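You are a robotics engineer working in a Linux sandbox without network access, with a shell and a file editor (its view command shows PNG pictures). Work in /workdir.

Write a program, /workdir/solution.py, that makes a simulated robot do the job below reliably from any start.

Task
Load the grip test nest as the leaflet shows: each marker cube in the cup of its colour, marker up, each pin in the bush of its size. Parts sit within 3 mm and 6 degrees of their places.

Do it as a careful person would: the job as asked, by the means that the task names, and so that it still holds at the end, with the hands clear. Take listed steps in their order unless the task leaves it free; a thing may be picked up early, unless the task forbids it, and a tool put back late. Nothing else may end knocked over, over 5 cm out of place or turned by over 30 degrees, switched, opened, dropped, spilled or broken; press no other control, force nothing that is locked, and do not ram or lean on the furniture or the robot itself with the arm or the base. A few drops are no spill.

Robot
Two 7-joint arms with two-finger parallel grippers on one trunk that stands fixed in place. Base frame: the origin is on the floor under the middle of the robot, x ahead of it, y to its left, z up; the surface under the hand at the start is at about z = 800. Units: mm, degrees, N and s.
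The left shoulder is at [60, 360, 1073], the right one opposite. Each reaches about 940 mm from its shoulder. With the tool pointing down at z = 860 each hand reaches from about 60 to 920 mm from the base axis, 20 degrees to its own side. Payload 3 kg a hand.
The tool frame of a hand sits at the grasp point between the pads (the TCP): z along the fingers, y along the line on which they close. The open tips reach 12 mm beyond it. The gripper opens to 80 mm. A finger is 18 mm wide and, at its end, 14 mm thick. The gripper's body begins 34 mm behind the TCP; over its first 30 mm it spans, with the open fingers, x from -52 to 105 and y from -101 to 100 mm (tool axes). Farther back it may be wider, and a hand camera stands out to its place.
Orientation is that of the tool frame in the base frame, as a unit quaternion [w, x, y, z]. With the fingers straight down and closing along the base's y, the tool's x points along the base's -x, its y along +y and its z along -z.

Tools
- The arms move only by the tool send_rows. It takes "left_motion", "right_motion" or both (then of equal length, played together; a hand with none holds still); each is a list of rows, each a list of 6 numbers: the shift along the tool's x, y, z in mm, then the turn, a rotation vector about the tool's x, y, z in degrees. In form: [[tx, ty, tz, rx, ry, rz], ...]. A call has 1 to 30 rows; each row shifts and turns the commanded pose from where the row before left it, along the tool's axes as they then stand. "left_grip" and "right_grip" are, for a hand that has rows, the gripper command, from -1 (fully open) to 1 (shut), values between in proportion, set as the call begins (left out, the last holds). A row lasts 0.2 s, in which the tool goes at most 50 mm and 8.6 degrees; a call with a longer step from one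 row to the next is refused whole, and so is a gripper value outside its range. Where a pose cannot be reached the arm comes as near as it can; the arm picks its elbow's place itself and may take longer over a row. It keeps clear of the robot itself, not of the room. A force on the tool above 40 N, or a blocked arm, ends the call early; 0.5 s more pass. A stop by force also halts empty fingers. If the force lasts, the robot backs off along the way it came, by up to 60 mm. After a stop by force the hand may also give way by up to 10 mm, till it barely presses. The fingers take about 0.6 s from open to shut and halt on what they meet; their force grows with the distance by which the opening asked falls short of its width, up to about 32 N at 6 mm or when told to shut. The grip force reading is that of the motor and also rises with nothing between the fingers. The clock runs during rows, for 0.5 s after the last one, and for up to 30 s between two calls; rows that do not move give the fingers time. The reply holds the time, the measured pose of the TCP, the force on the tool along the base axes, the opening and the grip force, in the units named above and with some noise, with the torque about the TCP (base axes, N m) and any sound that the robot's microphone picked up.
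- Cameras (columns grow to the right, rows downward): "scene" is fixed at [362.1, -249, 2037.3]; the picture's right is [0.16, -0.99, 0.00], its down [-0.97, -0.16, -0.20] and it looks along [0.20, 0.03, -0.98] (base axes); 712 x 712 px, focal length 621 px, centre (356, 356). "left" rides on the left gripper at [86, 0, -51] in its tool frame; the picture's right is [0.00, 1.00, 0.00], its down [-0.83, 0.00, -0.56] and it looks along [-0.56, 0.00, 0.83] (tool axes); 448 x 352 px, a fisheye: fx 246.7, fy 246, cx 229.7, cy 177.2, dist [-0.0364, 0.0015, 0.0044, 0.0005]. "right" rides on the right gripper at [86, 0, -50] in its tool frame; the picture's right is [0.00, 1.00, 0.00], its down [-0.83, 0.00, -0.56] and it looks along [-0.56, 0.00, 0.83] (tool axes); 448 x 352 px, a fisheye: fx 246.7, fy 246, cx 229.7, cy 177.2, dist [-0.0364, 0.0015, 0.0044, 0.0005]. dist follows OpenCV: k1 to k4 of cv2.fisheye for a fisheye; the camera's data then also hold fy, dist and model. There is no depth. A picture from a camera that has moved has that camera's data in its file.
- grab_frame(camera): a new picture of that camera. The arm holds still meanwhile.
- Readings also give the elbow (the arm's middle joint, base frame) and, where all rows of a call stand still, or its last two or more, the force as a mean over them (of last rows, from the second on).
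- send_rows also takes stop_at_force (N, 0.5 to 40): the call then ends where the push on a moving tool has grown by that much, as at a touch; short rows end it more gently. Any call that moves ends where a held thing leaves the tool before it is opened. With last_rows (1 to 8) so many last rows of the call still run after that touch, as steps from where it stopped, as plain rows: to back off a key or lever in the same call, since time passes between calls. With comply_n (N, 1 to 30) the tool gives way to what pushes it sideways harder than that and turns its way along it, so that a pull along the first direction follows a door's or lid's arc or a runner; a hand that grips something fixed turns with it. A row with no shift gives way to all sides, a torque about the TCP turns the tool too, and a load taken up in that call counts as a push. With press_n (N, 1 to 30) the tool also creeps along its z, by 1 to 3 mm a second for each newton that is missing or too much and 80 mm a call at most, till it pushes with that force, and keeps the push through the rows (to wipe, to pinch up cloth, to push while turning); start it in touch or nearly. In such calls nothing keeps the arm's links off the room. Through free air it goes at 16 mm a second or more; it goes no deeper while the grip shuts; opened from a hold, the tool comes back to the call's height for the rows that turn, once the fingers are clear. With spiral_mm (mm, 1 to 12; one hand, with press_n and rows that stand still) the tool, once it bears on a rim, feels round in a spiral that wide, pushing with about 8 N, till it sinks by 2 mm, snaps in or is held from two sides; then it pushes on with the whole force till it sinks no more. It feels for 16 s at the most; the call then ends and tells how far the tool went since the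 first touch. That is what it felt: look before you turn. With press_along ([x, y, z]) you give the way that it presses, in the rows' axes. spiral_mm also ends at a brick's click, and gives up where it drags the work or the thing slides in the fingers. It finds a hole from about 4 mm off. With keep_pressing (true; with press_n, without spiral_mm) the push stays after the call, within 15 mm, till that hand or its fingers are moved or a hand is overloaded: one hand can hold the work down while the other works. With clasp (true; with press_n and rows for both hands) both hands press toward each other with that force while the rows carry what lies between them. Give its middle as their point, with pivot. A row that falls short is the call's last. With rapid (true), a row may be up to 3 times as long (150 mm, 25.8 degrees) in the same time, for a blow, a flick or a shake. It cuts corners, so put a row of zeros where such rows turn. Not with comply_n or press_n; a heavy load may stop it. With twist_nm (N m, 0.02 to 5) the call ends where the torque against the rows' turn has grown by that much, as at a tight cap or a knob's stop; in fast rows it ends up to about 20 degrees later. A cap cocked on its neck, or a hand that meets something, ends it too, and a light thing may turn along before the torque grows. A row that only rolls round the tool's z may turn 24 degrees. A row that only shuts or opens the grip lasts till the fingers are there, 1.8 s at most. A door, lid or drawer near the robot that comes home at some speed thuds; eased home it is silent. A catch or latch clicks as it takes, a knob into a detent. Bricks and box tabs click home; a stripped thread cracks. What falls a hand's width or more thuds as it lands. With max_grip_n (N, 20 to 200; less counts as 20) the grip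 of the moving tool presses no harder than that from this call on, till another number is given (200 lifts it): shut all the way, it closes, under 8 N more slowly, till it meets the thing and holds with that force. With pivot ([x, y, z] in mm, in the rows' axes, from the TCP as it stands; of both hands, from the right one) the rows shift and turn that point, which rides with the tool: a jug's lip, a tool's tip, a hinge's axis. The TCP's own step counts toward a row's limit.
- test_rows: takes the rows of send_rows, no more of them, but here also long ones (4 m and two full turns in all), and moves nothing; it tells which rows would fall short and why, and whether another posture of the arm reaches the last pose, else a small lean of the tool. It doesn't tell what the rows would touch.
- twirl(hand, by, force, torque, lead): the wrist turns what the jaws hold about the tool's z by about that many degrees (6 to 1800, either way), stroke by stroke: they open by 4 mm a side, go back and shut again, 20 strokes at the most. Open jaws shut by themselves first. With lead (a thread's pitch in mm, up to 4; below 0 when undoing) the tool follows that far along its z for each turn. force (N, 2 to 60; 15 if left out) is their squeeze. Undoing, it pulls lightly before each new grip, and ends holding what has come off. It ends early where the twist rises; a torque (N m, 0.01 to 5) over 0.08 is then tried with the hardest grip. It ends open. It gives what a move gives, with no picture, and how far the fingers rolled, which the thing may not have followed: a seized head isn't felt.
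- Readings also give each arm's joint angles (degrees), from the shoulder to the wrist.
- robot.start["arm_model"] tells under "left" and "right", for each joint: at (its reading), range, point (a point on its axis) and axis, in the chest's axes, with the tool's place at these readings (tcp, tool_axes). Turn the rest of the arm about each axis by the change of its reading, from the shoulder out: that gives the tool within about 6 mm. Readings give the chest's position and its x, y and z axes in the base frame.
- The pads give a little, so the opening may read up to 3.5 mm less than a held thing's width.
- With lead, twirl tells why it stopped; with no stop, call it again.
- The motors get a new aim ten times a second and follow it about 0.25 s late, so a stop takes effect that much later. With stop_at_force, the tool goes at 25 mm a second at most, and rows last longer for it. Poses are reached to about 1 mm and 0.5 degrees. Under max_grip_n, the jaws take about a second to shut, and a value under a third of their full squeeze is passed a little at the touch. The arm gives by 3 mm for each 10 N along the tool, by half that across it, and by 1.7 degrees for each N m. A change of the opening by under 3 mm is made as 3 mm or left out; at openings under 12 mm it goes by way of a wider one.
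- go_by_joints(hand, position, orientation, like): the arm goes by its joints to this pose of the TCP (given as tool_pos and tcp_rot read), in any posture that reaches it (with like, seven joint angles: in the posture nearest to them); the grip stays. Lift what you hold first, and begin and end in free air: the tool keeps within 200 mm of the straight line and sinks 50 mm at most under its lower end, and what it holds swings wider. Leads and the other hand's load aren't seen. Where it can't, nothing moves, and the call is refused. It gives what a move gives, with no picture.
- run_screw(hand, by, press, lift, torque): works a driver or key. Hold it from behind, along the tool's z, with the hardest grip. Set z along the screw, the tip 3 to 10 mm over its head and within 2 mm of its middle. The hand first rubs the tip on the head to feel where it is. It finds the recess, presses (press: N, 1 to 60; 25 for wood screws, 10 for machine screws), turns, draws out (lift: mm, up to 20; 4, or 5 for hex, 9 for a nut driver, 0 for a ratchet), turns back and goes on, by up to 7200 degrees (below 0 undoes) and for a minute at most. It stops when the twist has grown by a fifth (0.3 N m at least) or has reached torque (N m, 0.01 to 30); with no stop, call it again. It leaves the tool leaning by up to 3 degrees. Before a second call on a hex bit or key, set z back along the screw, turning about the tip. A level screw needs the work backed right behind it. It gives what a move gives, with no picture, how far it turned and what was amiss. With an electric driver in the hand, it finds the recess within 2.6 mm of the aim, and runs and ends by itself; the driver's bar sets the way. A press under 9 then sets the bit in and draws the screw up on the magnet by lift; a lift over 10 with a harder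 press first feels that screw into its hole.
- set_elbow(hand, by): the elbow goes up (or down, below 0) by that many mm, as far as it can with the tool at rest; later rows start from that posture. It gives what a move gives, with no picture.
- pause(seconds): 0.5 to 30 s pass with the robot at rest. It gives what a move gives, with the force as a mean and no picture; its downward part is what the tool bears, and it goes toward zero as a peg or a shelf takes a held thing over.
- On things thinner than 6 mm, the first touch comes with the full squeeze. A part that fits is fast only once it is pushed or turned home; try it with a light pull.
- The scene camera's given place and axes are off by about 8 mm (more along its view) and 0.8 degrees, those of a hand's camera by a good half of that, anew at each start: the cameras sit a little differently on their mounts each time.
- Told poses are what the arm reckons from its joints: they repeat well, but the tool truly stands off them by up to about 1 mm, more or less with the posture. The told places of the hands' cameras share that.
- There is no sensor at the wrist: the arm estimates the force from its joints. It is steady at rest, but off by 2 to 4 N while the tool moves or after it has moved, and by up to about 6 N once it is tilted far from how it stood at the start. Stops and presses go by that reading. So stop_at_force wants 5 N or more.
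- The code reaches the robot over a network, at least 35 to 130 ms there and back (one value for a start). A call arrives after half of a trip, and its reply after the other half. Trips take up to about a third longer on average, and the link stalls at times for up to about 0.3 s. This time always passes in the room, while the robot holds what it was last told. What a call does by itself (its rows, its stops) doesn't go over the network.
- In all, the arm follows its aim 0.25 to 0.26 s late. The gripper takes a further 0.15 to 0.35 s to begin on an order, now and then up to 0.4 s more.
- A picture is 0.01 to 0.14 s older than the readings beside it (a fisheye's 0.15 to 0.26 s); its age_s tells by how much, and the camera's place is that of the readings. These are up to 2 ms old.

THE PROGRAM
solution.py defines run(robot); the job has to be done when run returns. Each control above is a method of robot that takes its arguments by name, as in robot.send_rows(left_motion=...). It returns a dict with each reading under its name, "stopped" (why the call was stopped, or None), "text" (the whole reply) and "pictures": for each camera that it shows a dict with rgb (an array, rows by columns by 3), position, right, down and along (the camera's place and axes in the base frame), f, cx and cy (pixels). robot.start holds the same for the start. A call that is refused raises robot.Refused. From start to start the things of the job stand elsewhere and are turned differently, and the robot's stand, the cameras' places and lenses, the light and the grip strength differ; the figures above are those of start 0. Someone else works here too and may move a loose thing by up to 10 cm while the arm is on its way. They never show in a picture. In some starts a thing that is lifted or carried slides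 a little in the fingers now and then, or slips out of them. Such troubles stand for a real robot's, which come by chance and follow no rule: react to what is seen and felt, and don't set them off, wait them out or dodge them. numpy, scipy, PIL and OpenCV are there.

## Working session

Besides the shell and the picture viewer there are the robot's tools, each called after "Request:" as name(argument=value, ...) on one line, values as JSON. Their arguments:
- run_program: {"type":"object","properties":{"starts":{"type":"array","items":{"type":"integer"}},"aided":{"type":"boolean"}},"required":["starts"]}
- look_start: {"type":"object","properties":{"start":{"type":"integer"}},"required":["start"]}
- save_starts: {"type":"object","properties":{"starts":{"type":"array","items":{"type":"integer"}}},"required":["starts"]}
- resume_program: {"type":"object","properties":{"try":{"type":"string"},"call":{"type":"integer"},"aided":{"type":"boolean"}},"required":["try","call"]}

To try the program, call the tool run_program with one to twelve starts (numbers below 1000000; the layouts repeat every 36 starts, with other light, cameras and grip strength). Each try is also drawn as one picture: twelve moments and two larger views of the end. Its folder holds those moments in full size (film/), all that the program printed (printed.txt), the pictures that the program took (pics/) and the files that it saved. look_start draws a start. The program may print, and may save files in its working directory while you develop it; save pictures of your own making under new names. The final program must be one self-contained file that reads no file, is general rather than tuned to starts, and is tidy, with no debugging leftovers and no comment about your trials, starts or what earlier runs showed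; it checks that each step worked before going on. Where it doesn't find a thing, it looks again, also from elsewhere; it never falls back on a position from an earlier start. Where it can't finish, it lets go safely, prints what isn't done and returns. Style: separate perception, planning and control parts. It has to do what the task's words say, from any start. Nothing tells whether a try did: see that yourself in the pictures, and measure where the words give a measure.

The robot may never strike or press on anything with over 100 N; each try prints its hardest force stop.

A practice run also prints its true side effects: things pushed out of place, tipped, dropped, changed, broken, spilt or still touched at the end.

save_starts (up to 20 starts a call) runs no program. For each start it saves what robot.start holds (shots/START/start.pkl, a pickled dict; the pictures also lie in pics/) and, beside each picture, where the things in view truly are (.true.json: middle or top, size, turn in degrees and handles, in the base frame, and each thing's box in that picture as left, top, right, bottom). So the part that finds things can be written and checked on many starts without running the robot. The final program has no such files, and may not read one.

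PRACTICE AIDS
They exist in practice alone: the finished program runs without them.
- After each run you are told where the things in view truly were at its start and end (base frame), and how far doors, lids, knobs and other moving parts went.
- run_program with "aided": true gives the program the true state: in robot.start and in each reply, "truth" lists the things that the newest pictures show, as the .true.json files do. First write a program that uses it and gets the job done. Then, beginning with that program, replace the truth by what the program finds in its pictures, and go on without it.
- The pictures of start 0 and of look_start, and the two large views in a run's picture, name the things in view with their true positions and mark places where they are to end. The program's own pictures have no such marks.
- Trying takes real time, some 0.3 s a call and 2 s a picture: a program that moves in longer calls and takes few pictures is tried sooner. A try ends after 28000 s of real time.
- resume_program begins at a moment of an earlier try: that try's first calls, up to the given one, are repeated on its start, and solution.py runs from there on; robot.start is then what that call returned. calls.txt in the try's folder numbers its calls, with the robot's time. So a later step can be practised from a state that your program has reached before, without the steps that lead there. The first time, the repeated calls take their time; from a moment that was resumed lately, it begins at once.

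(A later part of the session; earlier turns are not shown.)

```bash
cd /workdir; cp -r src src_v8; cat src/g_control.py
```

```text
# ======================================================================================
# Control
# ======================================================================================

STILL = [[0.0] * 6]
ROWS_PER_CALL = 30
TOUCH_FORCE, PUSH_FORCE = 7.0, 10.0
ATTEMPTS = 24  # picks, carries and setbacks in one round
ROUNDS = 6  # for each part; one that comes to a dead end counts double
NEAR_NEST = 260.0  # from its middle, of a fall that may upset what is loaded
SWEEP = [(x, y, SEARCH_Z) for y in (-800.0, -500.0, -200.0, 100.0, 400.0) for x in (450.0, 780.0)]


class Setback(Exception):
    """A step did not work, but the job can go on from a fresh look."""

    blame = 7.0  # the cost, in planning, of trying the same pose again


class Slip(Setback):
    """The part has left the fingers, which says little against the way it was held."""

    blame = 2.0


class Blocked(Setback):
    """The hand has met something where the way should have been free."""


class DeadEnd(Exception):
    """More tries of the same kind would not help with a part."""


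class Stuck(DeadEnd):
    """No hand can take the part where it lies."""


class Arm:
    """One arm with its gripper and camera, and the part that it holds."""

    def __init__(self, robot, hand):
        self.robot, self.hand, self.mount = robot, hand, Mount()
        self.part = self.grip = None
        self.caution = 0.0  # added to the room that its paths leave
        self.misses = 0  # how often the part has failed to go down in its present grip
        self.note(robot.start)
        camera = View(robot.start["pictures"][hand], self.mount).told
        self.tool_from_camera = inverse(camera) @ self.tool

    def note(self, reply):
        w, x, y, z = reply[f"{self.hand}_tcp_rot"]
        axes = Rotation.from_quat((x, y, z, w)).as_matrix()
        self.tool = pose(reply[f"{self.hand}_tool_pos"], axes)
        self.opening = reply[f"{self.hand}_width"]
        self.joints = np.array(reply[f"{self.hand}_joint angles"])

    def call(self, control, **arguments):
        try:
            return getattr(self.robot, control)(**arguments)
        except self.robot.Refused as refusal:
            raise Setback(f"the robot refused {control}: {refusal}") from refusal

    def look(self):
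        picture = self.call("grab_frame", camera=self.hand)["pictures"][self.hand]
        return View(picture, self.mount, self.tool_from_camera, self.opening)

    # Moving

    def send(self, rows, opening=None, **options):
        """Plays the rows and returns why they were stopped, if they were."""
        if opening is not None:
            options[f"{self.hand}_grip"] = 1.0 - opening / 40.0
        for first in range(0, len(rows), ROWS_PER_CALL):
            options[f"{self.hand}_motion"] = rows[first:first + ROWS_PER_CALL]
            reply = self.call("send_rows", **options)
            self.note(reply)
            if self.part and self.opening < self.part.width(self.grip) - 4.5:
                self.part.whereabouts = pos(self.tool)
                self.part = self.grip = None
                raise Slip("it slipped out of the fingers")
            if reply["stopped"]:
                return reply["stopped"]
        return None

    def follow(self, poses, step=20.0, opening=None, **options):
        """Goes through the poses in free air."""
        rows = rows_along(np.array([self.tool, *poses]), step) + STILL
        allowed = 8.0 + apart(self.tool, poses[-1])[0] / 80  # rows go by the tool's own axes
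        stopped = self.send(rows, opening, **options)
        if stopped or not within(apart(self.tool, poses[-1]), (allowed, 4.0)):
            self.send(STILL * 3)
            self.caution += 25.0
            raise Blocked(stopped or f"the {self.hand} arm fell short of its aim")

    def sink_to(self, goal):
        """Goes slowly down to the goal, ready to stop at a touch."""
        self.follow([goal], 5.0, stop_at_force=TOUCH_FORCE)

    def reaches(self, path):
        rows = rows_along(np.array([self.tool, *path]), 120.0, 25.0)[:ROWS_PER_CALL]
        return "fall short" not in self.call("test_rows", **{f"{self.hand}_motion": rows})["text"]

    def travel(self, goal, world, opening=None, onward=()):
        """Goes over everything on the bench to the goal, or to as low above it as is safe.

        It takes a way from whose end the arm can go on to the onward poses.
        """
        body = gripper(max(self.opening, opening or 0.0)) + WRIST_SWEEP
        obstacles = world.obstacles()
        if self.part:
            body += self.part.solid.placed(self.grip)
            obstacles += obstacles.placed(pose(SLIDE * Z))
        obstacles += keep_out(world, self.part)
        margin = min(self.caution, 100.0) + (16.0 if self.part else 24.0)
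        for other_way, bend in itertools.product((False, True), (0.0, 0.5, 1.0)):
            path = plan_path(self.hand, self.tool, self.joints[-1], goal, body, obstacles, margin,
                             bend, other_way)
            if self.reaches([*path, *onward]):
                return self.follow(path, 30.0 if self.part else 45.0, opening)
        raise Setback(f"the way is out of the {self.hand} arm's reach")

    def go_over(self, goal, above, world, opening=None):
        """Travels to a pose above the goal, in a posture that lets the arm go down to it."""
        self.travel(above, world, opening, [goal])
        if forearm_gap(self.hand, goal[None], *self.joints[5:, None], world.obstacles()) < 5.0:
            raise Setback(f"the {self.hand} forearm would come down on something")

    def park(self, world, swing=0.0):
        """Goes out of the way, and brings back an elbow that has wandered."""
        home, joints = parking(self.hand, swing)
        if apart(self.tool, home)[0] > 20.0:
            self.travel(home, world)
        if np.abs(self.joints - joints).max() > 6.0:
            x, y, z, w = Rotation.from_matrix(rot(home)).as_quat().tolist()
            self.note(self.call("go_by_joints", hand=self.hand, position=pos(home).tolist(),
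                                orientation=[w, x, y, z], like=joints.tolist()))

    def rise(self, height):
        self.follow([drawn_back(self.tool, height)], 18.0)

    def feel_along(self, shift, step):
        """Goes slowly by the shift, or till it touches something."""
        poses = np.array([self.tool, shifted(self.tool, shift)])
        self.send(rows_along(poses, step), stop_at_force=TOUCH_FORCE)

    def press_down(self):
        self.send(STILL * 15, press_n=PUSH_FORCE, press_along=(-rot(self.tool)[2]).tolist())

    def height_over(self, goal):
        return pos(self.tool)[2] - pos(goal)[2]

    # Handling a part

    def take(self, part, place, grasp):
        """Lowers the open fingers round the part at that place, grips it and lifts it."""
        self.follow([drawn_back(grasp, 55.0)])
        self.feel_along(pos(grasp) - pos(self.tool), 3.5)
        if self.height_over(grasp) > 3.0:
            self.rise(65.0 - self.height_over(grasp))
            raise Setback("the fingers met something on the way down")
        grip = clamped(part, inverse(self.tool) @ place)
        opened = self.opening
        self.send(STILL * 6, opening=0.0)
        if not -4.0 < self.opening - part.width(grip) < 2.0:
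            self.send(STILL * 4, opening=opened)
            self.rise(65.0)
            raise Setback("the fingers did not close on it squarely")
        self.part, self.grip, self.misses = part, grip, 0
        self.rise(36.0)

    def line_up(self, goal):
        """Sinks in short steps till the foot of the held part is right over its place."""
        foot = pos(self.grip) - self.part.drop(goal @ self.grip) * rot(goal)[2]
        for _ in range(3):
            error = (transform(goal, foot) - transform(self.tool, foot)) * (1, 1, 0)
            if np.linalg.norm(error) > 0.4:
                self.follow([shifted(self.tool, 0.6 * error - 1.7 * Z)])

    def set_down(self, goal, depth):
        """Lowers the held part by feel; depth is that of its seat, or 0 on the bench."""
        lowest, highest = (-6.5, depth / 2) if depth else (-SLIDE, 14.0 + 3.0 * self.misses)
        self.feel_along((lowest - 2.5 - self.height_over(goal)) * Z, 2.2)
        if depth and self.height_over(goal) > highest:  # it may be on the chamfer
            self.press_down()
        if not lowest < self.height_over(goal) < highest:
            self.misses += 1
            self.rise(depth + 25.0 - self.height_over(goal))
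            raise Setback("it did not come to rest at the height of its place")

    def let_go(self):
        opening = open_for(self.part, self.grip)
        self.part = self.grip = None
        self.send(STILL * 4, opening=opening)
        self.rise(65.0)


class Job:
    """Surveys the bench, loads the parts one by one and checks the result."""

    def __init__(self, robot):
        self.world, self.scene_mount = World(), Mount()
        self.arms = {hand: Arm(robot, hand) for hand in HANDS}
        self.swing = swing_out_of_sight(np.array(robot.start["pictures"]["scene"]["position"]))
        self.first_overview = self.overview_before_part = None
        self.trials = []

    def holding_arm(self):
        return next((arm for arm in self.arms.values() if arm.part), None)

    def make_way_for(self, hand):
        """Parks the arms that hold nothing, all but the one named."""
        for arm in self.arms.values():
            if arm.hand != hand and not arm.part:
                arm.park(self.world)

    @contextlib.contextmanager
    def trying(self, arm, tool):
        """Holds a setback against the tool pose at which it came about."""
        try:
            yield
        except Setback as setback:
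            self.trials.append(Trial(arm.hand, tool, setback.blame))
            raise

    @staticmethod
    def persist(step, tries=4):
        """Repeats a step that meets with a setback."""
        for _ in range(tries - 1):
            try:
                return step()
            except Setback as setback:
                print(f"Trying again: {setback}")
        return step()

    # Looking

    def scene_view(self):
        """A picture of the whole bench with the arms out of the way."""
        right = self.arms["right"]
        self.make_way_for("right")
        if not self.holding_arm():
            right.park(self.world, self.swing)
        return View(right.call("grab_frame", camera="scene")["pictures"]["scene"], self.scene_mount)

    def overview(self):
        view = self.scene_view()
        self.world.glance(view)
        return view

    def look_round(self, target, headings=(-60, 0, 60), distance=230.0, hand=None):
        """Views of a point from several sides, by the given hand or else the nearer one."""
        hand = hand or min(HANDS, key=lambda side: np.linalg.norm(target - SHOULDERS[side]))
        self.make_way_for(hand)
        views = []
        for heading in headings:
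            vantage = plan_view(self.world, hand, target, heading, distance)
            if vantage is not None:
                with contextlib.suppress(Setback):
                    self.arms[hand].travel(vantage, self.world, opening=80.0)
                    views.append(self.arms[hand].look())
        return views

    def sweep(self, first=SWEEP[0]):
        """Views of the whole bench from the hands, outward from a first point."""
        for point in sorted(np.array(SWEEP), key=lambda point: np.linalg.norm(point - first)):
            yield from self.look_round(point, (0,), 330.0)

    def survey(self):
        """Finds the fixtures, and how the three cameras sit."""
        world = self.world
        self.first_overview = self.overview()
        for thing in world.fixtures:
            if thing.pose is None and not any(world.see(thing, [v], UPRIGHT) for v in self.sweep()):
                raise Setback(f"the {thing.name} was not found")
        racked, measured = world.contents(world.rack), []
        for hand, things, beside in (("right", [world.nest], world.bench),
                                     ("left", racked or [world.rack], world.block)):
            middle = np.mean([pos(thing.pose) for thing in things], axis=0)
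            views = self.look_round(middle, (-50, 0, 50), 260.0, hand)
            if len(views) < 2 or not world.calibrate_hand(things, views):
                raise Setback(f"the {hand} camera's views do not agree")
            measured += things
            if world.see(beside, views, ON_LEVEL, CLEAR_FIT):
                measured.append(beside)
        self.overview_before_part = overview = self.scene_view()
        world.calibrate_scene(overview, measured)
        for part in world.contents(None):
            world.see(part, [overview], ON_LEVEL)

    def search_at(self, search, spot):
        search.part.searched.append(spot)
        views = self.look_round(spot)
        return bool(views) and search.discover(views, spot)

    def find(self, part):
        """Follows up what the overview suggests, then goes over the whole bench."""
        earlier = [self.overview_before_part, self.first_overview]
        search = Search(self.world, part, self.overview(), earlier, parked_arms(self.swing))
        leads = search.leads()
        if any(self.search_at(search, spot) for spot in leads):
            return
        for view in self.sweep(leads[0]):
            if any(self.search_at(search, spot) for spot in search.close_leads(view)):
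                return
        raise DeadEnd("it was not found")

    def inspect(self):
        world = self.world
        self.overview()
        views = self.look_round(pos(world.nest.pose) + 40.0 * Z, (-40, 40), hand="right")
        if not views:
            raise Setback("the nest could not be looked at")
        for part in world.contents(world.nest):
            world.confirm(part, views)

    def nest_upset_by(self, part):
        """Whether the part has knocked others out of their seats in its fall."""
        nest = self.world.nest
        loaded = self.world.contents(nest)
        if loaded and np.hypot(*(part.whereabouts - pos(nest.pose))[:2]) < NEAR_NEST:
            self.persist(self.inspect)
        return any(other.holder is not nest for other in loaded)

    # Loading

    def choose_transfer(self, part, to_seat):
        """The next carry; the part is searched for where it is lost or seems out of reach."""
        for _ in range(2):
            if part.pose is not None:
                plan = plan_transfer(self.world, part, self.trials, to_seat)
                if plan:
                    return plan
                self.world.forget(part)
            self.find(part)
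        plan = plan_transfer(self.world, part, self.trials, to_seat)
        if plan is None:
            raise Stuck("no hand can take it where it lies")
        return plan

    def fetch(self, part, to_seat):
        """Picks the part up, after a look from just above it."""
        world = self.world
        for _ in range(4):
            plan = self.choose_transfer(part, to_seat)
            if to_seat and part.holder is world.nest:
                return
            self.make_way_for(plan.hand)
            arm, expected = self.arms[plan.hand], part.pose
            grasp = expected @ inverse(plan.grip)
            with self.trying(arm, grasp):
                arm.go_over(grasp, drawn_back(grasp, 70.0), world, plan.opening)
                if not world.see(part, [arm.look()]):
                    self.overview()
                    if within(part.misfit(part.pose, expected), (6.0, 6.0)):
                        world.forget(part)
                    continue
                place = world.at_rest(part)
                grasp = place @ inverse(plan.grip)
                clear = gripper(plan.opening).gap(grasp, world.obstacles(part)) > 0
                if clear and within(apart(place, expected), (6.0, 6.0)):
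                    world.forget(part)
                    return arm.take(part, place, grasp)
        raise Setback("it does not stay in one place")

    def aim(self, arm, plan, nest_at_planning):
        """Looks at the held part and the nest; returns the tool pose that puts it in place."""
        view, nest = arm.look(), self.world.nest
        arm.grip = see_held(arm.part, arm.grip, view, self.world.solids().grown(2.0))
        target = plan.target
        if plan.seated:
            view.hand += arm.part.solid.grown(1.0).placed(view.tool @ arm.grip)
            if not self.world.see(nest, [view], ON_LEVEL if arm.part.round else TRACK):
                arm.caution += 50.0
                raise Setback("the nest is not in sight")
            target = nest.pose @ inverse(nest_at_planning) @ target
        return target @ inverse(arm.grip)

    def approach(self, arm, plan, depth):
        """Brings the part close over its place; returns the goal, or None if that has changed."""
        nest, planned = self.world.nest.pose, plan.target @ inverse(arm.grip)
        arm.go_over(planned, shifted(planned, (depth + 20.0) * Z), self.world)
        rough = self.aim(arm, plan, nest)
        if not within(apart(rough, planned), (10.0, 6.0)):
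            return None
        arm.sink_to(shifted(rough, (depth + HOVER) * Z))
        if not plan.seated:
            return rough
        goal = self.aim(arm, plan, nest)
        if not within(apart(goal, rough), (4.0, 2.0)):
            return None
        arm.line_up(goal)
        return goal

    def deliver(self, arm, to_seat):
        """Puts the held part into its seat or on the bench; False if that needs a new plan."""
        world, part = self.world, arm.part
        plan = plan_place(world, part, arm.hand, arm.grip[None], np.zeros(1), pos(arm.tool),
                          self.trials, to_seat and arm.misses < 2)
        if plan is None:
            raise Setback("there is no place for it")
        depth = world.nest.depth(part) if plan.seated else 0.0
        with self.trying(arm, plan.target @ inverse(arm.grip)):
            goal = self.approach(arm, plan, depth)
            if goal is None:
                return False
            arm.set_down(goal, depth)
        world.put(part, goal @ arm.grip)
        world.set_holder(part, world.nest if plan.seated else None)
        arm.let_go()
        if plan.seated:
            world.confirm(part, [arm.look()])
        else:
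            self.trials.append(Trial(None, part.pose, REGRASP_COST))
        return True

    def move(self, part, to_seat=True):
        """Brings the part into its seat or else onto a bare spot, going on after setbacks."""
        self.trials = []
        for arm in self.arms.values():
            arm.caution = 0.0
        self.overview_before_part = self.persist(self.overview)
        for _ in range(ATTEMPTS):
            try:
                if self.holding_arm():
                    part.searched.clear()
                    if self.deliver(self.holding_arm(), to_seat) and not to_seat:
                        return
                elif to_seat and part.holder is self.world.nest:
                    return
                else:
                    self.fetch(part, to_seat)
            except Setback as setback:
                print(f"{part.name}: {setback}")
                if isinstance(setback, Blocked):
                    with contextlib.suppress(Setback):
                        self.overview()
                if isinstance(setback, Slip) and self.nest_upset_by(part):
                    return
        self.empty_hands()
        raise DeadEnd("there were too many setbacks")

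    def load(self, part):
        """Seats the part; one that lies between loaded parts is first dug out from among them."""
        try:
            self.move(part)
        except Stuck:
            blockers = in_the_way(self.world, part)
            if not blockers:
                raise
            print(f"{part.name}: making room by taking out", ", ".join(b.name for b in blockers))
            for other in [*blockers, part]:
                self.move(other, to_seat=False)

    def load_all(self):
        """Keeps loading the first part in the leaflet's order that is not in the nest.

        Parts that have gone astray are all found first, so that no hand runs into them.
        """
        rounds = Counter()
        while pending := [part for part in self.world.to_do() if rounds[part] < ROUNDS]:
            lost = [part for part in pending if part.pose is None]
            part, step = (lost[0], self.find) if lost else (pending[0], self.load)
            rounds[part] += 1
            try:
                step(part)
            except (DeadEnd, Setback) as trouble:
                rounds[part] += 1
                print(f"{part.name}: {trouble}")
            if not self.world.to_do():
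                self.persist(self.inspect)

    def empty_hands(self):
        """Sets down a part that is still held: on a bare spot, or else straight below."""
        for _ in range(4):
            if self.holding_arm():
                with contextlib.suppress(Setback):
                    self.deliver(self.holding_arm(), to_seat=False)
        arm = self.holding_arm()
        if arm:
            with contextlib.suppress(Setback):
                arm.feel_along((TABLE_Z - pos(arm.tool)[2]) * Z, 3.5)
                arm.let_go()

    def run(self):
        try:
            self.persist(self.survey)
            self.load_all()
        except Setback as setback:
            print(f"Stopping: {setback}")
        self.empty_hands()
        for arm in self.arms.values():
            with contextlib.suppress(Setback):
                arm.park(self.world)
        names = ", ".join(part.name for part in self.world.to_do())
        print(f"Not done. Not in the nest: {names}." if names else "All parts are in the nest.")


def run(robot):
    Job(robot).run()
```

```bash
cd /workdir; cat src/f_plan.py
```

```text
# ======================================================================================
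# Planning
# ======================================================================================

HANDS = ("right", "left")
SHOULDERS = {"right": np.array([60.0, -360.0, 1073.0]), "left": np.array([60.0, 360.0, 1073.0])}
PARKED = pose((260.0, -260.0, 47.0), tool_rotation(-30.0))  # the right hand, from its shoulder
PARKED_JOINTS = np.array([-18.0, -37.0, -23.0, 144.0, -14.0, 72.0, -2.0])
MIRROR = np.diag([1.0, -1.0, 1.0, 1.0])  # the left arm is the mirror image of the right
UPPER_ARM, FOREARM, HAND = np.array([[82.5, 0, 316.0], [-82.5, 0, 384.0], [-88.0, 0, 207.0]])
STRAIGHT_ELBOW = 26.76
# The forearm's end, with the plate at its side, as balls round the middle of the wrist.
FOREARM_BALLS, BALL_RADIUS = pose([(0, 0, 0), (0, 75, 0), (0, 55, -100), (0, 10, -200)]), 57.0
WRIST_RANGES = np.array([[-164.0, 164.0], [-33.0, 179.0], [-209.0, 119.0]])
FINGER_GAP, NARROW_GAP = 6.0, 2.5  # between a part and each open finger
CRAMPED_PITCHES = (0, -10, 10, -20, 20, -30, 30, 45)
EASY_REACH = 550.0  # level distance from the shoulder
LOOSE_HEIGHT, FURNITURE_HEIGHT = 80.0, 270.0  # of the tallest things on the bench
HOVER = 9.0  # of a held part over the rim of its seat, or over the bench, for the last look
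SLIDE = 25.0  # how far a part can sink between the pads and still be held
BLIND_COST, REGRASP_COST, FLIP_COST, CRAMPED_COST = 5.0, 10.0, 15.0, 25.0


def mirrored(hand, poses):
    return MIRROR @ poses @ MIRROR if hand == "left" else poses


def parking(hand, swing=0.0):
    """The tool pose and the joint angles of an arm at rest, swung inward by so many degrees."""
    tool = pose(SHOULDERS["right"], turn(Z, swing)) @ PARKED
    return mirrored(hand, tool), PARKED_JOINTS + swing * np.eye(7)[0]


def parked_arms(swing):
    """The room that both arms take up at rest, the right one swung inward."""
    arm = gripper(80.0).grown(35.0) + FOREARM_AT_REST
    return arm.placed(parking("left")[0]) + arm.placed(parking("right", swing)[0])


def swing_out_of_sight(eye):
    """The swing of the right arm that leaves an eye the better view of the bench."""
    bench = level_grid((660.0, -70.0), 400.0, 40.0, TABLE_Z).reshape(-1, 3)
    outer, inner = (parked_arms(swing).hide(bench, eye).mean() for swing in (0.0, 90.0))
    return 90.0 if inner < outer - 0.1 else 0.0


def posture(hand, tools):
    """For each tool pose, the easiest posture with the elbow up.

    Returns the degrees of room to its nearest limit (below 0 out of reach), and the angles of
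    its last two joints.
    """
    tools = mirrored(hand, tools)
    q7 = np.arange(WRIST_RANGES[2, 0] + 4, WRIST_RANGES[2, 1], 5.0)
    flange = rot(tools)[:, None] @ turn(Z, -q7)
    reach = pos(tools)[:, None] - flange @ HAND - SHOULDERS["right"]
    a, b = np.linalg.norm(UPPER_ARM), np.linalg.norm(FOREARM)
    stretch = (np.sum(reach ** 2, -1) - a * a - b * b) / (2 * a * b)
    bend = np.degrees(np.arccos(np.clip(stretch, -1, 1)))
    q4 = STRAIGHT_ELBOW + bend
    from_elbow = turn(Y, -q4) @ UPPER_ARM + FOREARM
    from_flange = np.einsum("nkij,nki->nkj", flange, reach)
    cosine = from_elbow[..., 2] / np.hypot(from_flange[..., 0], from_flange[..., 2])
    spread = np.multiply.outer((1, -1), np.arccos(np.clip(cosine, -1, 1)))
    q6 = wrap(np.degrees(spread - np.arctan2(from_flange[..., 0], from_flange[..., 2])))
    turned = (turn(Y, q6) @ from_flange[..., None])[..., 0]
    q5 = wrap(bearing(from_elbow) - bearing(turned))
    elbow = flange @ turn(Y, -q6) @ turn(Z, -q5) @ turn(Y, -q4) @ UPPER_ARM
    swivel = angle_between(unit(np.cross(reach, elbow)), unit(np.cross(reach, Z)))
    limits = [bend - 10.0, 174.0 - q4, 65.0 - swivel, np.where(np.abs(cosine) < 1, 180.0, -1.0)]
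    for angle, (low, high) in zip((q5, q6, q7), WRIST_RANGES):
        limits += [angle - low, high - angle]
    room = functools.reduce(np.minimum, limits)
    ease = np.concatenate(np.minimum(room, 20.0) - 0.05 * swivel, axis=1)
    branch, angle = np.divmod(ease.argmax(1), len(q7))
    best = branch, np.arange(len(tools)), angle
    return room[best], q6[best], q7[angle]


def forearm_gap(hand, tools, q6, q7, obstacles):
    """For each tool pose, how far the forearm's end is from the obstacles.

    The straighter the wrist, the farther the forearm may swing round the hand in a small move.
    """
    tools = mirrored(hand, tools)
    swings = np.array([[-600.0], [0.0], [600.0]]) / np.maximum(np.abs(q6), 7.0)
    flange = rot(tools) @ turn(Z, swings - q7)
    forearm = pose(pos(tools) - flange @ HAND, flange @ turn(Y, -q6))
    balls = pos(mirrored(hand, forearm[:, :, None] @ FOREARM_BALLS))
    gaps = obstacles.distance(balls.reshape(-1, 3)).reshape(balls.shape[:-1])
    return gaps.min((0, 2)) - BALL_RADIUS


def strain(hand, tools, body, obstacles, gap=5.0):
    """A cost for how near each tool pose is to the arm's limits and to things; inf if too near."""
    cost = np.full(len(tools), np.inf)
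    wrists = pos(tools) - HAND[2] * rot(tools)[..., 2]
    near = np.linalg.norm(wrists - SHOULDERS[hand], axis=1) < 810
    if near.any():
        room, q6, q7 = posture(hand, tools[near])
        forearm = forearm_gap(hand, tools[near], q6, q7, obstacles)
        shortfalls = np.maximum([(20 - room) / 6, (25 - q6) / 12, (40 - forearm) / 12], 0)
        effort = np.sum(shortfalls ** 2, axis=0) + np.abs(q7) / 150
        cost[near] = np.where((room > 3) & (forearm > 12), effort, np.inf)
    usable = np.isfinite(cost)
    if usable.any():
        clear = body.clearance(tools[usable], obstacles, 2 * gap) / gap
        crowding = 8 * np.maximum(1 - clear, 0) + (2 - clear) / 2
        cost[usable] += np.where(clear > 0.15, crowding, np.inf)
    return cost


# A pose that was tried, and the cost of trying one like it again: that of a hand at a step that
# failed, or (with no hand) one in which the part has already been laid down.
Trial = namedtuple("Trial", "hand pose blame")


def distrust(trials, hand, poses):
    cost = np.zeros(len(poses))
    for trial in trials:
        trace = np.einsum("nij,ij->n", rot(poses), rot(trial.pose))
        alike = trace > 1 + 2 * np.cos(np.radians(24.0))
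        near = np.linalg.norm(pos(poses) - pos(trial.pose), axis=1) < 30.0
        cost += trial.blame * (trial.hand == hand) * alike * near
    return cost


def cheapest(costs, extra):
    """The index and the total of the cheapest option; extra(indices) adds the costly part."""
    order = np.argsort(costs)[:np.isfinite(costs).sum()]
    best, total = None, np.inf
    for start in range(0, len(order), 200):
        batch = order[start:start + 200]
        if costs[batch[0]] >= total:
            break
        totals = costs[batch] + extra(batch)
        if totals.min() < total:
            best, total = batch[totals.argmin()], totals.min()
    return best, total


def lean(tools):
    return angle_between(rot(tools)[..., 2], -Z)


def drawn_back(tools, distance):
    """Tool poses moved by that much, as nearly up as the open fingers slide off a part."""
    closing = rot(tools)[..., 1]
    return shifted(tools, distance * unit(Z - closing[..., 2:] * closing))


def open_for(part, grip):
    return part.width(grip) + 2 * FINGER_GAP


# A family of grasps: closing directions, points for the TCP with their costs, pitches, and the
# gap between the part and each open finger.
Holds = namedtuple("Holds", "closings points pitches gap")


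def sideways(directions):
    """Those of the directions along which the fingers can close: the ones that are not steep."""
    return np.array([direction for direction in directions if abs(direction[2]) < 0.81])


def spread_points(centre, way, shifts, lifts, lift_cost):
    return [(centre + shift * way + lift * Z, abs(shift) / 30 + lift_cost * lift)
            for shift, lift in itertools.product(shifts, lifts)]


def usual_holds(part):
    centre, axes = pos(part.pose), rot(part.pose).T
    if isinstance(part, Cube):
        points = [(centre + lift * Z, cost) for lift, cost in ((11, 0.0), (14, 3.0), (5, 0.5))]
        pitches = (0, -10, 10, -20, 20, -28, -33, 30, 40, 45, 50, 55, 60)
        return [Holds(np.r_[sideways(axes), -sideways(axes)], points, pitches, FINGER_GAP)]
    axis = axes[2] * np.copysign(1.0, axes[2, 2])
    side = unit(np.cross(axis, Z)) if axis[2] < 0.99 else axes[0]
    if axis[2] > 0.8:
        points = [(centre + 14.0 * axis, 0.0), (centre + 20.0 * axis, 2.0)]
        closings = turn(axis, np.arange(0, 360, 15)) @ side
        return [Holds(closings, points, (0, -12, -22, -32, 15, 30), FINGER_GAP)]
    points = spread_points(centre, axis, (0, -14, 14), (0, 4, 6, 8, 10), 0.2)
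    return [Holds([side, -side], points, (0, -12, -22, -26, -30, 15, 30), FINGER_GAP)]


def cramped_holds(part):
    """Shallow, slanted and narrow grasps, for a part that lies close to other things."""
    centre, axes, pitches = pos(part.pose), rot(part.pose).T, CRAMPED_PITCHES
    if isinstance(part, Cube):
        families = []
        for closing in sideways(axes):
            level = unit(np.cross(closing, Z))
            points = spread_points(centre, level, (0, -8, 8, -16, 16), (11, 17, 22), 0.1)
            closings = turn(level, [0, -9, 9, 180, 171, 189]) @ closing
            families.append(Holds(closings, points, pitches, NARROW_GAP))
        return families
    axis = axes[2] * np.copysign(1.0, axes[2, 2])
    side = unit(np.cross(axis, Z)) if axis[2] < 0.99 else axes[0]
    if axis[2] > 0.8:
        points = [(centre + along * axis, along / 10) for along in (14, 24, 32)]
        return [Holds(turn(axis, np.arange(0, 360, 10)) @ side, points, pitches, NARROW_GAP)]
    rolls = np.add.outer([0, 180], [0, -7, 7, -15, 15, -25, 25]).ravel()
    along = spread_points(centre, axis, (0, -14, 14, -28, 28), (0, 4, 7, 10), 0.2)
    across = spread_points(centre, side, np.array([0, -0.5, 0.5, -1, 1]) * (part.radius + 3),
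                           (0, 4, 7, 10, part.radius + 5), 0.2)
    return [Holds(turn(axis, rolls) @ side, along, pitches, NARROW_GAP),
            *(Holds([axis, -axis], across, pitches, gap) for gap in (FINGER_GAP, NARROW_GAP))]


def skewed_holds(part):
    """Grasps at a slant to a lying pin, which the closing fingers turn square to them."""
    centre, axis = pos(part.pose), rot(part.pose)[:, 2]
    if isinstance(part, Cube) or abs(axis[2]) > 0.3:
        return []
    points = spread_points(centre, axis, (0, -9, 9, -18, 18), (4, 7, 10), 0.2)
    families = []
    for skew in (12.0, 24.0, 36.0, 48.0):
        closings = turn(Z, [skew, -skew, 180 + skew, 180 - skew]) @ unit(np.cross(axis, Z))
        span = (part.radius + 9.5 * np.sin(np.radians(skew))) / np.cos(np.radians(skew))
        slanted = [(point, cost + skew / 6) for point, cost in points]
        families.append(Holds(closings, slanted, CRAMPED_PITCHES, span - part.radius + NARROW_GAP))
    return families


def grasps(holds):
    """The tool poses of a family of grasps, with a cost for each."""
    tools, costs = [], []
    for closing, pitch in itertools.product(holds.closings, holds.pitches):
        down = unit(closing[2] * closing - Z)
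        axes = np.c_[np.cross(closing, down), closing, down] @ turn(Y, pitch)
        for_tipping = (pitch >= 40 or pitch <= -28) and holds.gap == FINGER_GAP
        shorts = (0.0, 9.0) if for_tipping else (0.0,)
        for (point, cost), short in itertools.product(holds.points, shorts):
            tools.append(pose(point - short * unit(axes[:, 2] * (1, 1, 0)), axes))
            costs.append(cost + short / 6)
    tools = np.array(tools)
    return tools, costs + lean(tools) / 15


def seat_options(world, part, grips):
    """Poses of the part in its seat: the grip's index, the pose and a cost for each."""
    seats = world.nest.seat(part)[None]
    if isinstance(part, Pin):
        ends = np.array([np.eye(3), turn(X, 180)])[:, None]
        seats = seats @ pose(rotation=turn(Z, np.arange(0, 360, 15)) @ ends).reshape(-1, 4, 4)
    index, which = np.divmod(np.arange(len(grips) * len(seats)), len(seats))
    tools = seats[which] @ inverse(grips)[index]
    costs = np.where(lean(tools) < (40 if isinstance(part, Pin) else 68), lean(tools) / 30, np.inf)
    depth, usable = world.nest.depth(part), np.isfinite(costs)
    mouth = pos(seats[0]) + (depth - part.HALF + 1.0) * Z
    eyes = pos(tools[usable] @ CAMERA) + (depth + HOVER) * Z
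    loaded = Boxes.join(other.solid.placed(other.pose) for other in world.contents(world.nest))
    costs[usable] += BLIND_COST * loaded.hide(eyes, mouth)
    return index, seats[which], costs


def free_spots(world, part, hand, origin):
    """A few bare places on the bench within easy reach of both this hand and the right one."""
    grid = level_grid((600.0, -100.0), 500.0, 20.0, TABLE_Z + 5.0).reshape(-1, 3)
    bare = np.minimum(world.solids(part).distance(grid), world.inland(grid) - 20.0)
    cost = np.where(bare > 45.0, np.maximum(120.0 - bare, 0.0) / 25, np.inf)
    cost += np.maximum(230.0 - world.inland(grid), 0.0) / 30  # a part that falls may roll far
    for side in {hand, "right"}:
        radius = np.linalg.norm((grid - SHOULDERS[side])[:, :2], axis=1)
        cost += np.abs(radius - np.clip(radius, 500.0, 680.0)) / 25
    for end in (origin, pos(world.nest.seat(part))):
        cost += np.linalg.norm(grid - end, axis=1) / 300
    spots = []
    while len(spots) < 3 and np.isfinite(cost.min()):
        spots.append((grid[cost.argmin()] - 5.0 * Z, cost.min()))
        cost[np.linalg.norm(grid - grid[cost.argmin()], axis=1) < 90.0] = np.inf
    return [(spot, value - spots[0][1]) for spot, value in spots]


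def rest_cost(world, part, places, spot):
    """How much work is left once the part rests at a spot on the bench in these poses."""
    axis = rot(places)[:, :, 2]
    flips = 1 - np.round(axis[:, 2] if isinstance(part, Cube) else np.abs(axis[:, 2]))
    # A part is turned upright by a slanted grasp from the side that is to come up.
    sides = np.arange(0, 360, 10)
    slanted = pose(spot + 30.0 * Z, tool_rotation(sides + 180.0, -30.0))
    by_side = np.minimum(strain("right", slanted, gripper(50.0), world.obstacles(part)), 9.0)
    if isinstance(part, Pin):
        by_side = np.minimum(by_side, np.roll(by_side, len(sides) // 2))
    awkward = (flips == 1) * np.interp(bearing(axis), sides, by_side, period=360)
    if isinstance(part, Cube):
        awkward += (flips == 0) * np.abs(wrap(yaw_of(places) - yaw_of(world.nest.seat(part)))) / 90
    return REGRASP_COST + FLIP_COST * flips + awkward


def rest_options(world, part, grips, spots):
    """Poses of the part on the bare bench: the grip's index, the pose and a cost for each."""
    indices, places, tilts = [], [], []
    for index, grip in enumerate(grips):
        if isinstance(part, Cube):
            stances = [(axis, part.HALF) for axis in rot(grip).T]
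        elif part.by_its_ends(grip):
            stances = [(Z, part.radius)]
        else:
            axis = rot(grip)[:, 2]
            stances = [(axis, part.HALF), (unit(np.cross(axis, Y)), part.radius)]
        for axis, height in stances:
            up = axis * -np.sign(axis[2])
            tilt = angle_between(up, -Z)
            if tilt < 69:
                tools = turn(Z, np.arange(0, 360, 20)) @ TOOL_DOWN @ turn_onto(up, -Z)
                places.append(pose(height * Z, tools @ rot(grip)))
                indices += [index] * len(tools)
                tilts += [tilt] * len(tools)
    places = np.reshape(places, (-1, 4, 4))
    costs = [cost + np.divide(tilts, 30) + rest_cost(world, part, places, spot)
             for spot, cost in spots]
    places = np.reshape([shifted(places, spot) for spot, _ in spots], (-1, 4, 4))
    return np.array(indices * len(spots), int), places, np.ravel(costs)


# Where a held part goes next: which grip it takes, the part's pose, whether that is its seat.
Placing = namedtuple("Placing", "index target seated cost")
# How a part is picked up: the hand, the part's pose in the tool's axes, the fingers' opening.
Transfer = namedtuple("Transfer", "hand grip opening cost")


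def plan_place(world, part, hand, grips, costs, origin, trials, to_seat=True):
    """The best place for the part in any of these grips: its seat, or else a rest on the bench."""
    body = gripper(open_for(part, grips[0])) + fingers(part.width(grips[0]))
    obstacles = world.obstacles(part)
    best = Placing(None, None, False, np.inf)
    for seated in (True, False) if to_seat else (False,):
        if seated:
            index, places, extra = seat_options(world, part, grips)
        elif best.cost > costs.min() + REGRASP_COST:
            spots = free_spots(world, part, hand, origin)
            index, places, extra = rest_options(world, part, grips, spots)
            extra += distrust(trials, None, places)
        else:
            break
        tools = places @ inverse(grips)[index]
        choice, total = cheapest(costs[index] + extra + distrust(trials, hand, tools),
                                 lambda batch: strain(hand, tools[batch], body, obstacles))
        if total < best.cost:
            best = Placing(index[choice], places[choice], seated, total)
    return best if np.isfinite(best.cost) else None


def transfers(world, part, families, trials, to_seat):
    """For each family of grasps and each hand, the best next carry, where there is one."""
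    obstacles = world.obstacles(part)
    for holds in families:
        tools, own_costs = grasps(holds)
        grips = inverse(tools) @ part.pose
        opening = part.width(grips[0]) + 2 * holds.gap
        body = gripper(opening)
        for hand in HANDS:
            costs = own_costs + strain(hand, tools, body, obstacles) + distrust(trials, hand, tools)
            usable = np.argsort(costs)[:min(np.isfinite(costs).sum(), 400)]
            for distance in (15.0, 40.0):
                on_the_way = drawn_back(tools[usable], distance)
                usable = usable[body.clearance(on_the_way, obstacles, 1.0) > 0]
            if len(usable):
                held = np.array([clamped(part, grip) for grip in grips[usable]])
                place = plan_place(world, part, hand, held, costs[usable], pos(part.pose),
                                   trials, to_seat)
                if place:
                    yield Transfer(hand, grips[usable[place.index]], opening, place.cost)


def plan_transfer(world, part, trials=(), to_seat=True):
    """The best next carry for a part at rest; None if no hand can take it."""
    plans = []
    for rank, holds in enumerate((usual_holds, cramped_holds, skewed_holds)):
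        if not any(plan.cost < rank * CRAMPED_COST + REGRASP_COST for plan in plans):
            plans += [plan._replace(cost=plan.cost + rank * CRAMPED_COST)
                      for plan in transfers(world, part, holds(part), trials, to_seat)]
    return min(plans, key=lambda plan: plan.cost, default=None)


def in_the_way(world, part):
    """The fewest of the parts loaded last that have to leave the nest for a hand to get at one."""
    trial = copy.deepcopy(world)
    stuck, loaded = trial.parts[world.parts.index(part)], world.contents(world.nest)[::-1]
    for count, other in enumerate(trial.contents(trial.nest)[::-1], 1):
        trial.forget(other)
        if plan_transfer(trial, stuck, to_seat=False):
            return loaded[:count]
    return []


def plan_view(world, hand, target, heading, distance):
    """A tool pose that shows the target, from about that many degrees off the arm's direction."""
    offset, pitch, farther = (grid.ravel() for grid in np.meshgrid(
        np.arange(-90, 91, 15), (0, -12, -24, 15), (0, 50, 100, 170, 250)))
    axes = tool_rotation(bearing(target - SHOULDERS[hand]) + heading + offset, pitch)
    eyes = target - (distance + farther)[:, None] * (axes @ rot(CAMERA)[:, 2])
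    tools = pose(eyes - axes @ pos(CAMERA), axes)
    body, obstacles = gripper(80.0), world.obstacles()
    choice, _ = cheapest(np.abs(offset) / 15 + np.abs(pitch) / 12 + farther / 50,
                         lambda batch: strain(hand, tools[batch], body, obstacles, gap=40.0))
    return None if choice is None else tools[choice]


def plan_path(hand, start, last_joint, goal, body, obstacles, margin, bend, other_way):
    """Poses from start to goal, or to above it, that clear the obstacles and suit the wrist.

    With bend from 0 to 1 the middle of the way is drawn toward easy reach.  With other_way the
    hand turns against the sense that the arm's model suggests.
    """
    first, last = tool_angles(rot(start)), tool_angles(rot(goal))
    swing = wrap(bearing(pos(goal) - SHOULDERS[hand]) - bearing(pos(start) - SHOULDERS[hand]))
    swing -= (1 if hand == "right" else -1) * (posture(hand, goal[None])[2][0] - last_joint)
    last[0] = first[0] + swing + wrap(last[0] - first[0] - swing)
    if other_way:
        last[0] -= np.copysign(360.0, last[0] - first[0])
    steps = max(apart(start, goal)[0] / 18.0, np.linalg.norm(last - first) / 4.0)
    count = int(steps + 40 * bend) + 2
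    points = np.linspace(pos(start), pos(goal), count)
    outward = (points - SHOULDERS[hand]) * (1, 1, 0)
    pull = bend * np.sin(np.linspace(0.0, np.pi, count))[:, None]
    points += pull * (EASY_REACH * unit(outward) - outward)
    path = pose(points, tool_rotation(*np.linspace(first, last, count).T))
    close = np.ones(count, bool)
    while close.any():
        close[close] = body.clearance(path[close], obstacles, margin) < margin
        path[close, 2, 3] += 6.0
    heights = path[:, 2, 3]
    heights = np.minimum(np.maximum.accumulate(heights), np.maximum.accumulate(heights[::-1])[::-1])
    path[:, 2, 3] = (heights - 12.0 * np.abs(np.subtract.outer(range(count), range(count)))).max(1)
    return path


def keep_out(world, carried):
    """Room in which a thing may stand that is not known, or has been moved since the last look."""
    if world.bench.pose is None:
        return TABLE.placed(pose(FURNITURE_HEIGHT * Z))
    if not carried or any(part.pose is None for part in world.parts if part is not carried):
        return TABLE.placed(pose(LOOSE_HEIGHT * Z))
    x, y, _ = np.add(Nest.PLATE, 90.0)
    height = LOOSE_HEIGHT if world.nest.filled else 54.0
    return Boxes.span((-x, x), (-y, y), (0, height), world.nest.pose)


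def rows_along(poses, step, turn_step=7.5):
    """Rows for send_rows that follow the poses, speeding up and slowing down at the ends."""
    turns = Rotation.from_matrix(rot(poses))
    spans = np.maximum(np.linalg.norm(np.diff(pos(poses), axis=0), axis=1) / step,
                       np.degrees((turns[:-1].inv() * turns[1:]).magnitude()) / turn_step)
    marks = np.r_[0.0, np.cumsum(spans + 1e-6)]
    count = int(marks[-1] + 2.7)
    paces = np.minimum(np.minimum(np.arange(count), np.arange(count)[::-1]) / 3 + 0.45, 1.0)
    stops = np.minimum(np.r_[0.0, np.cumsum(paces)] / paces.sum() * marks[-1], marks[-1])
    track = pose(np.transpose([np.interp(stops, marks, axis) for axis in pos(poses).T]),
                 Slerp(marks, turns)(stops).as_matrix())
    steps = inverse(track[:-1]) @ track[1:]
    return np.c_[pos(steps), to_rotvec(rot(steps))].tolist()
```

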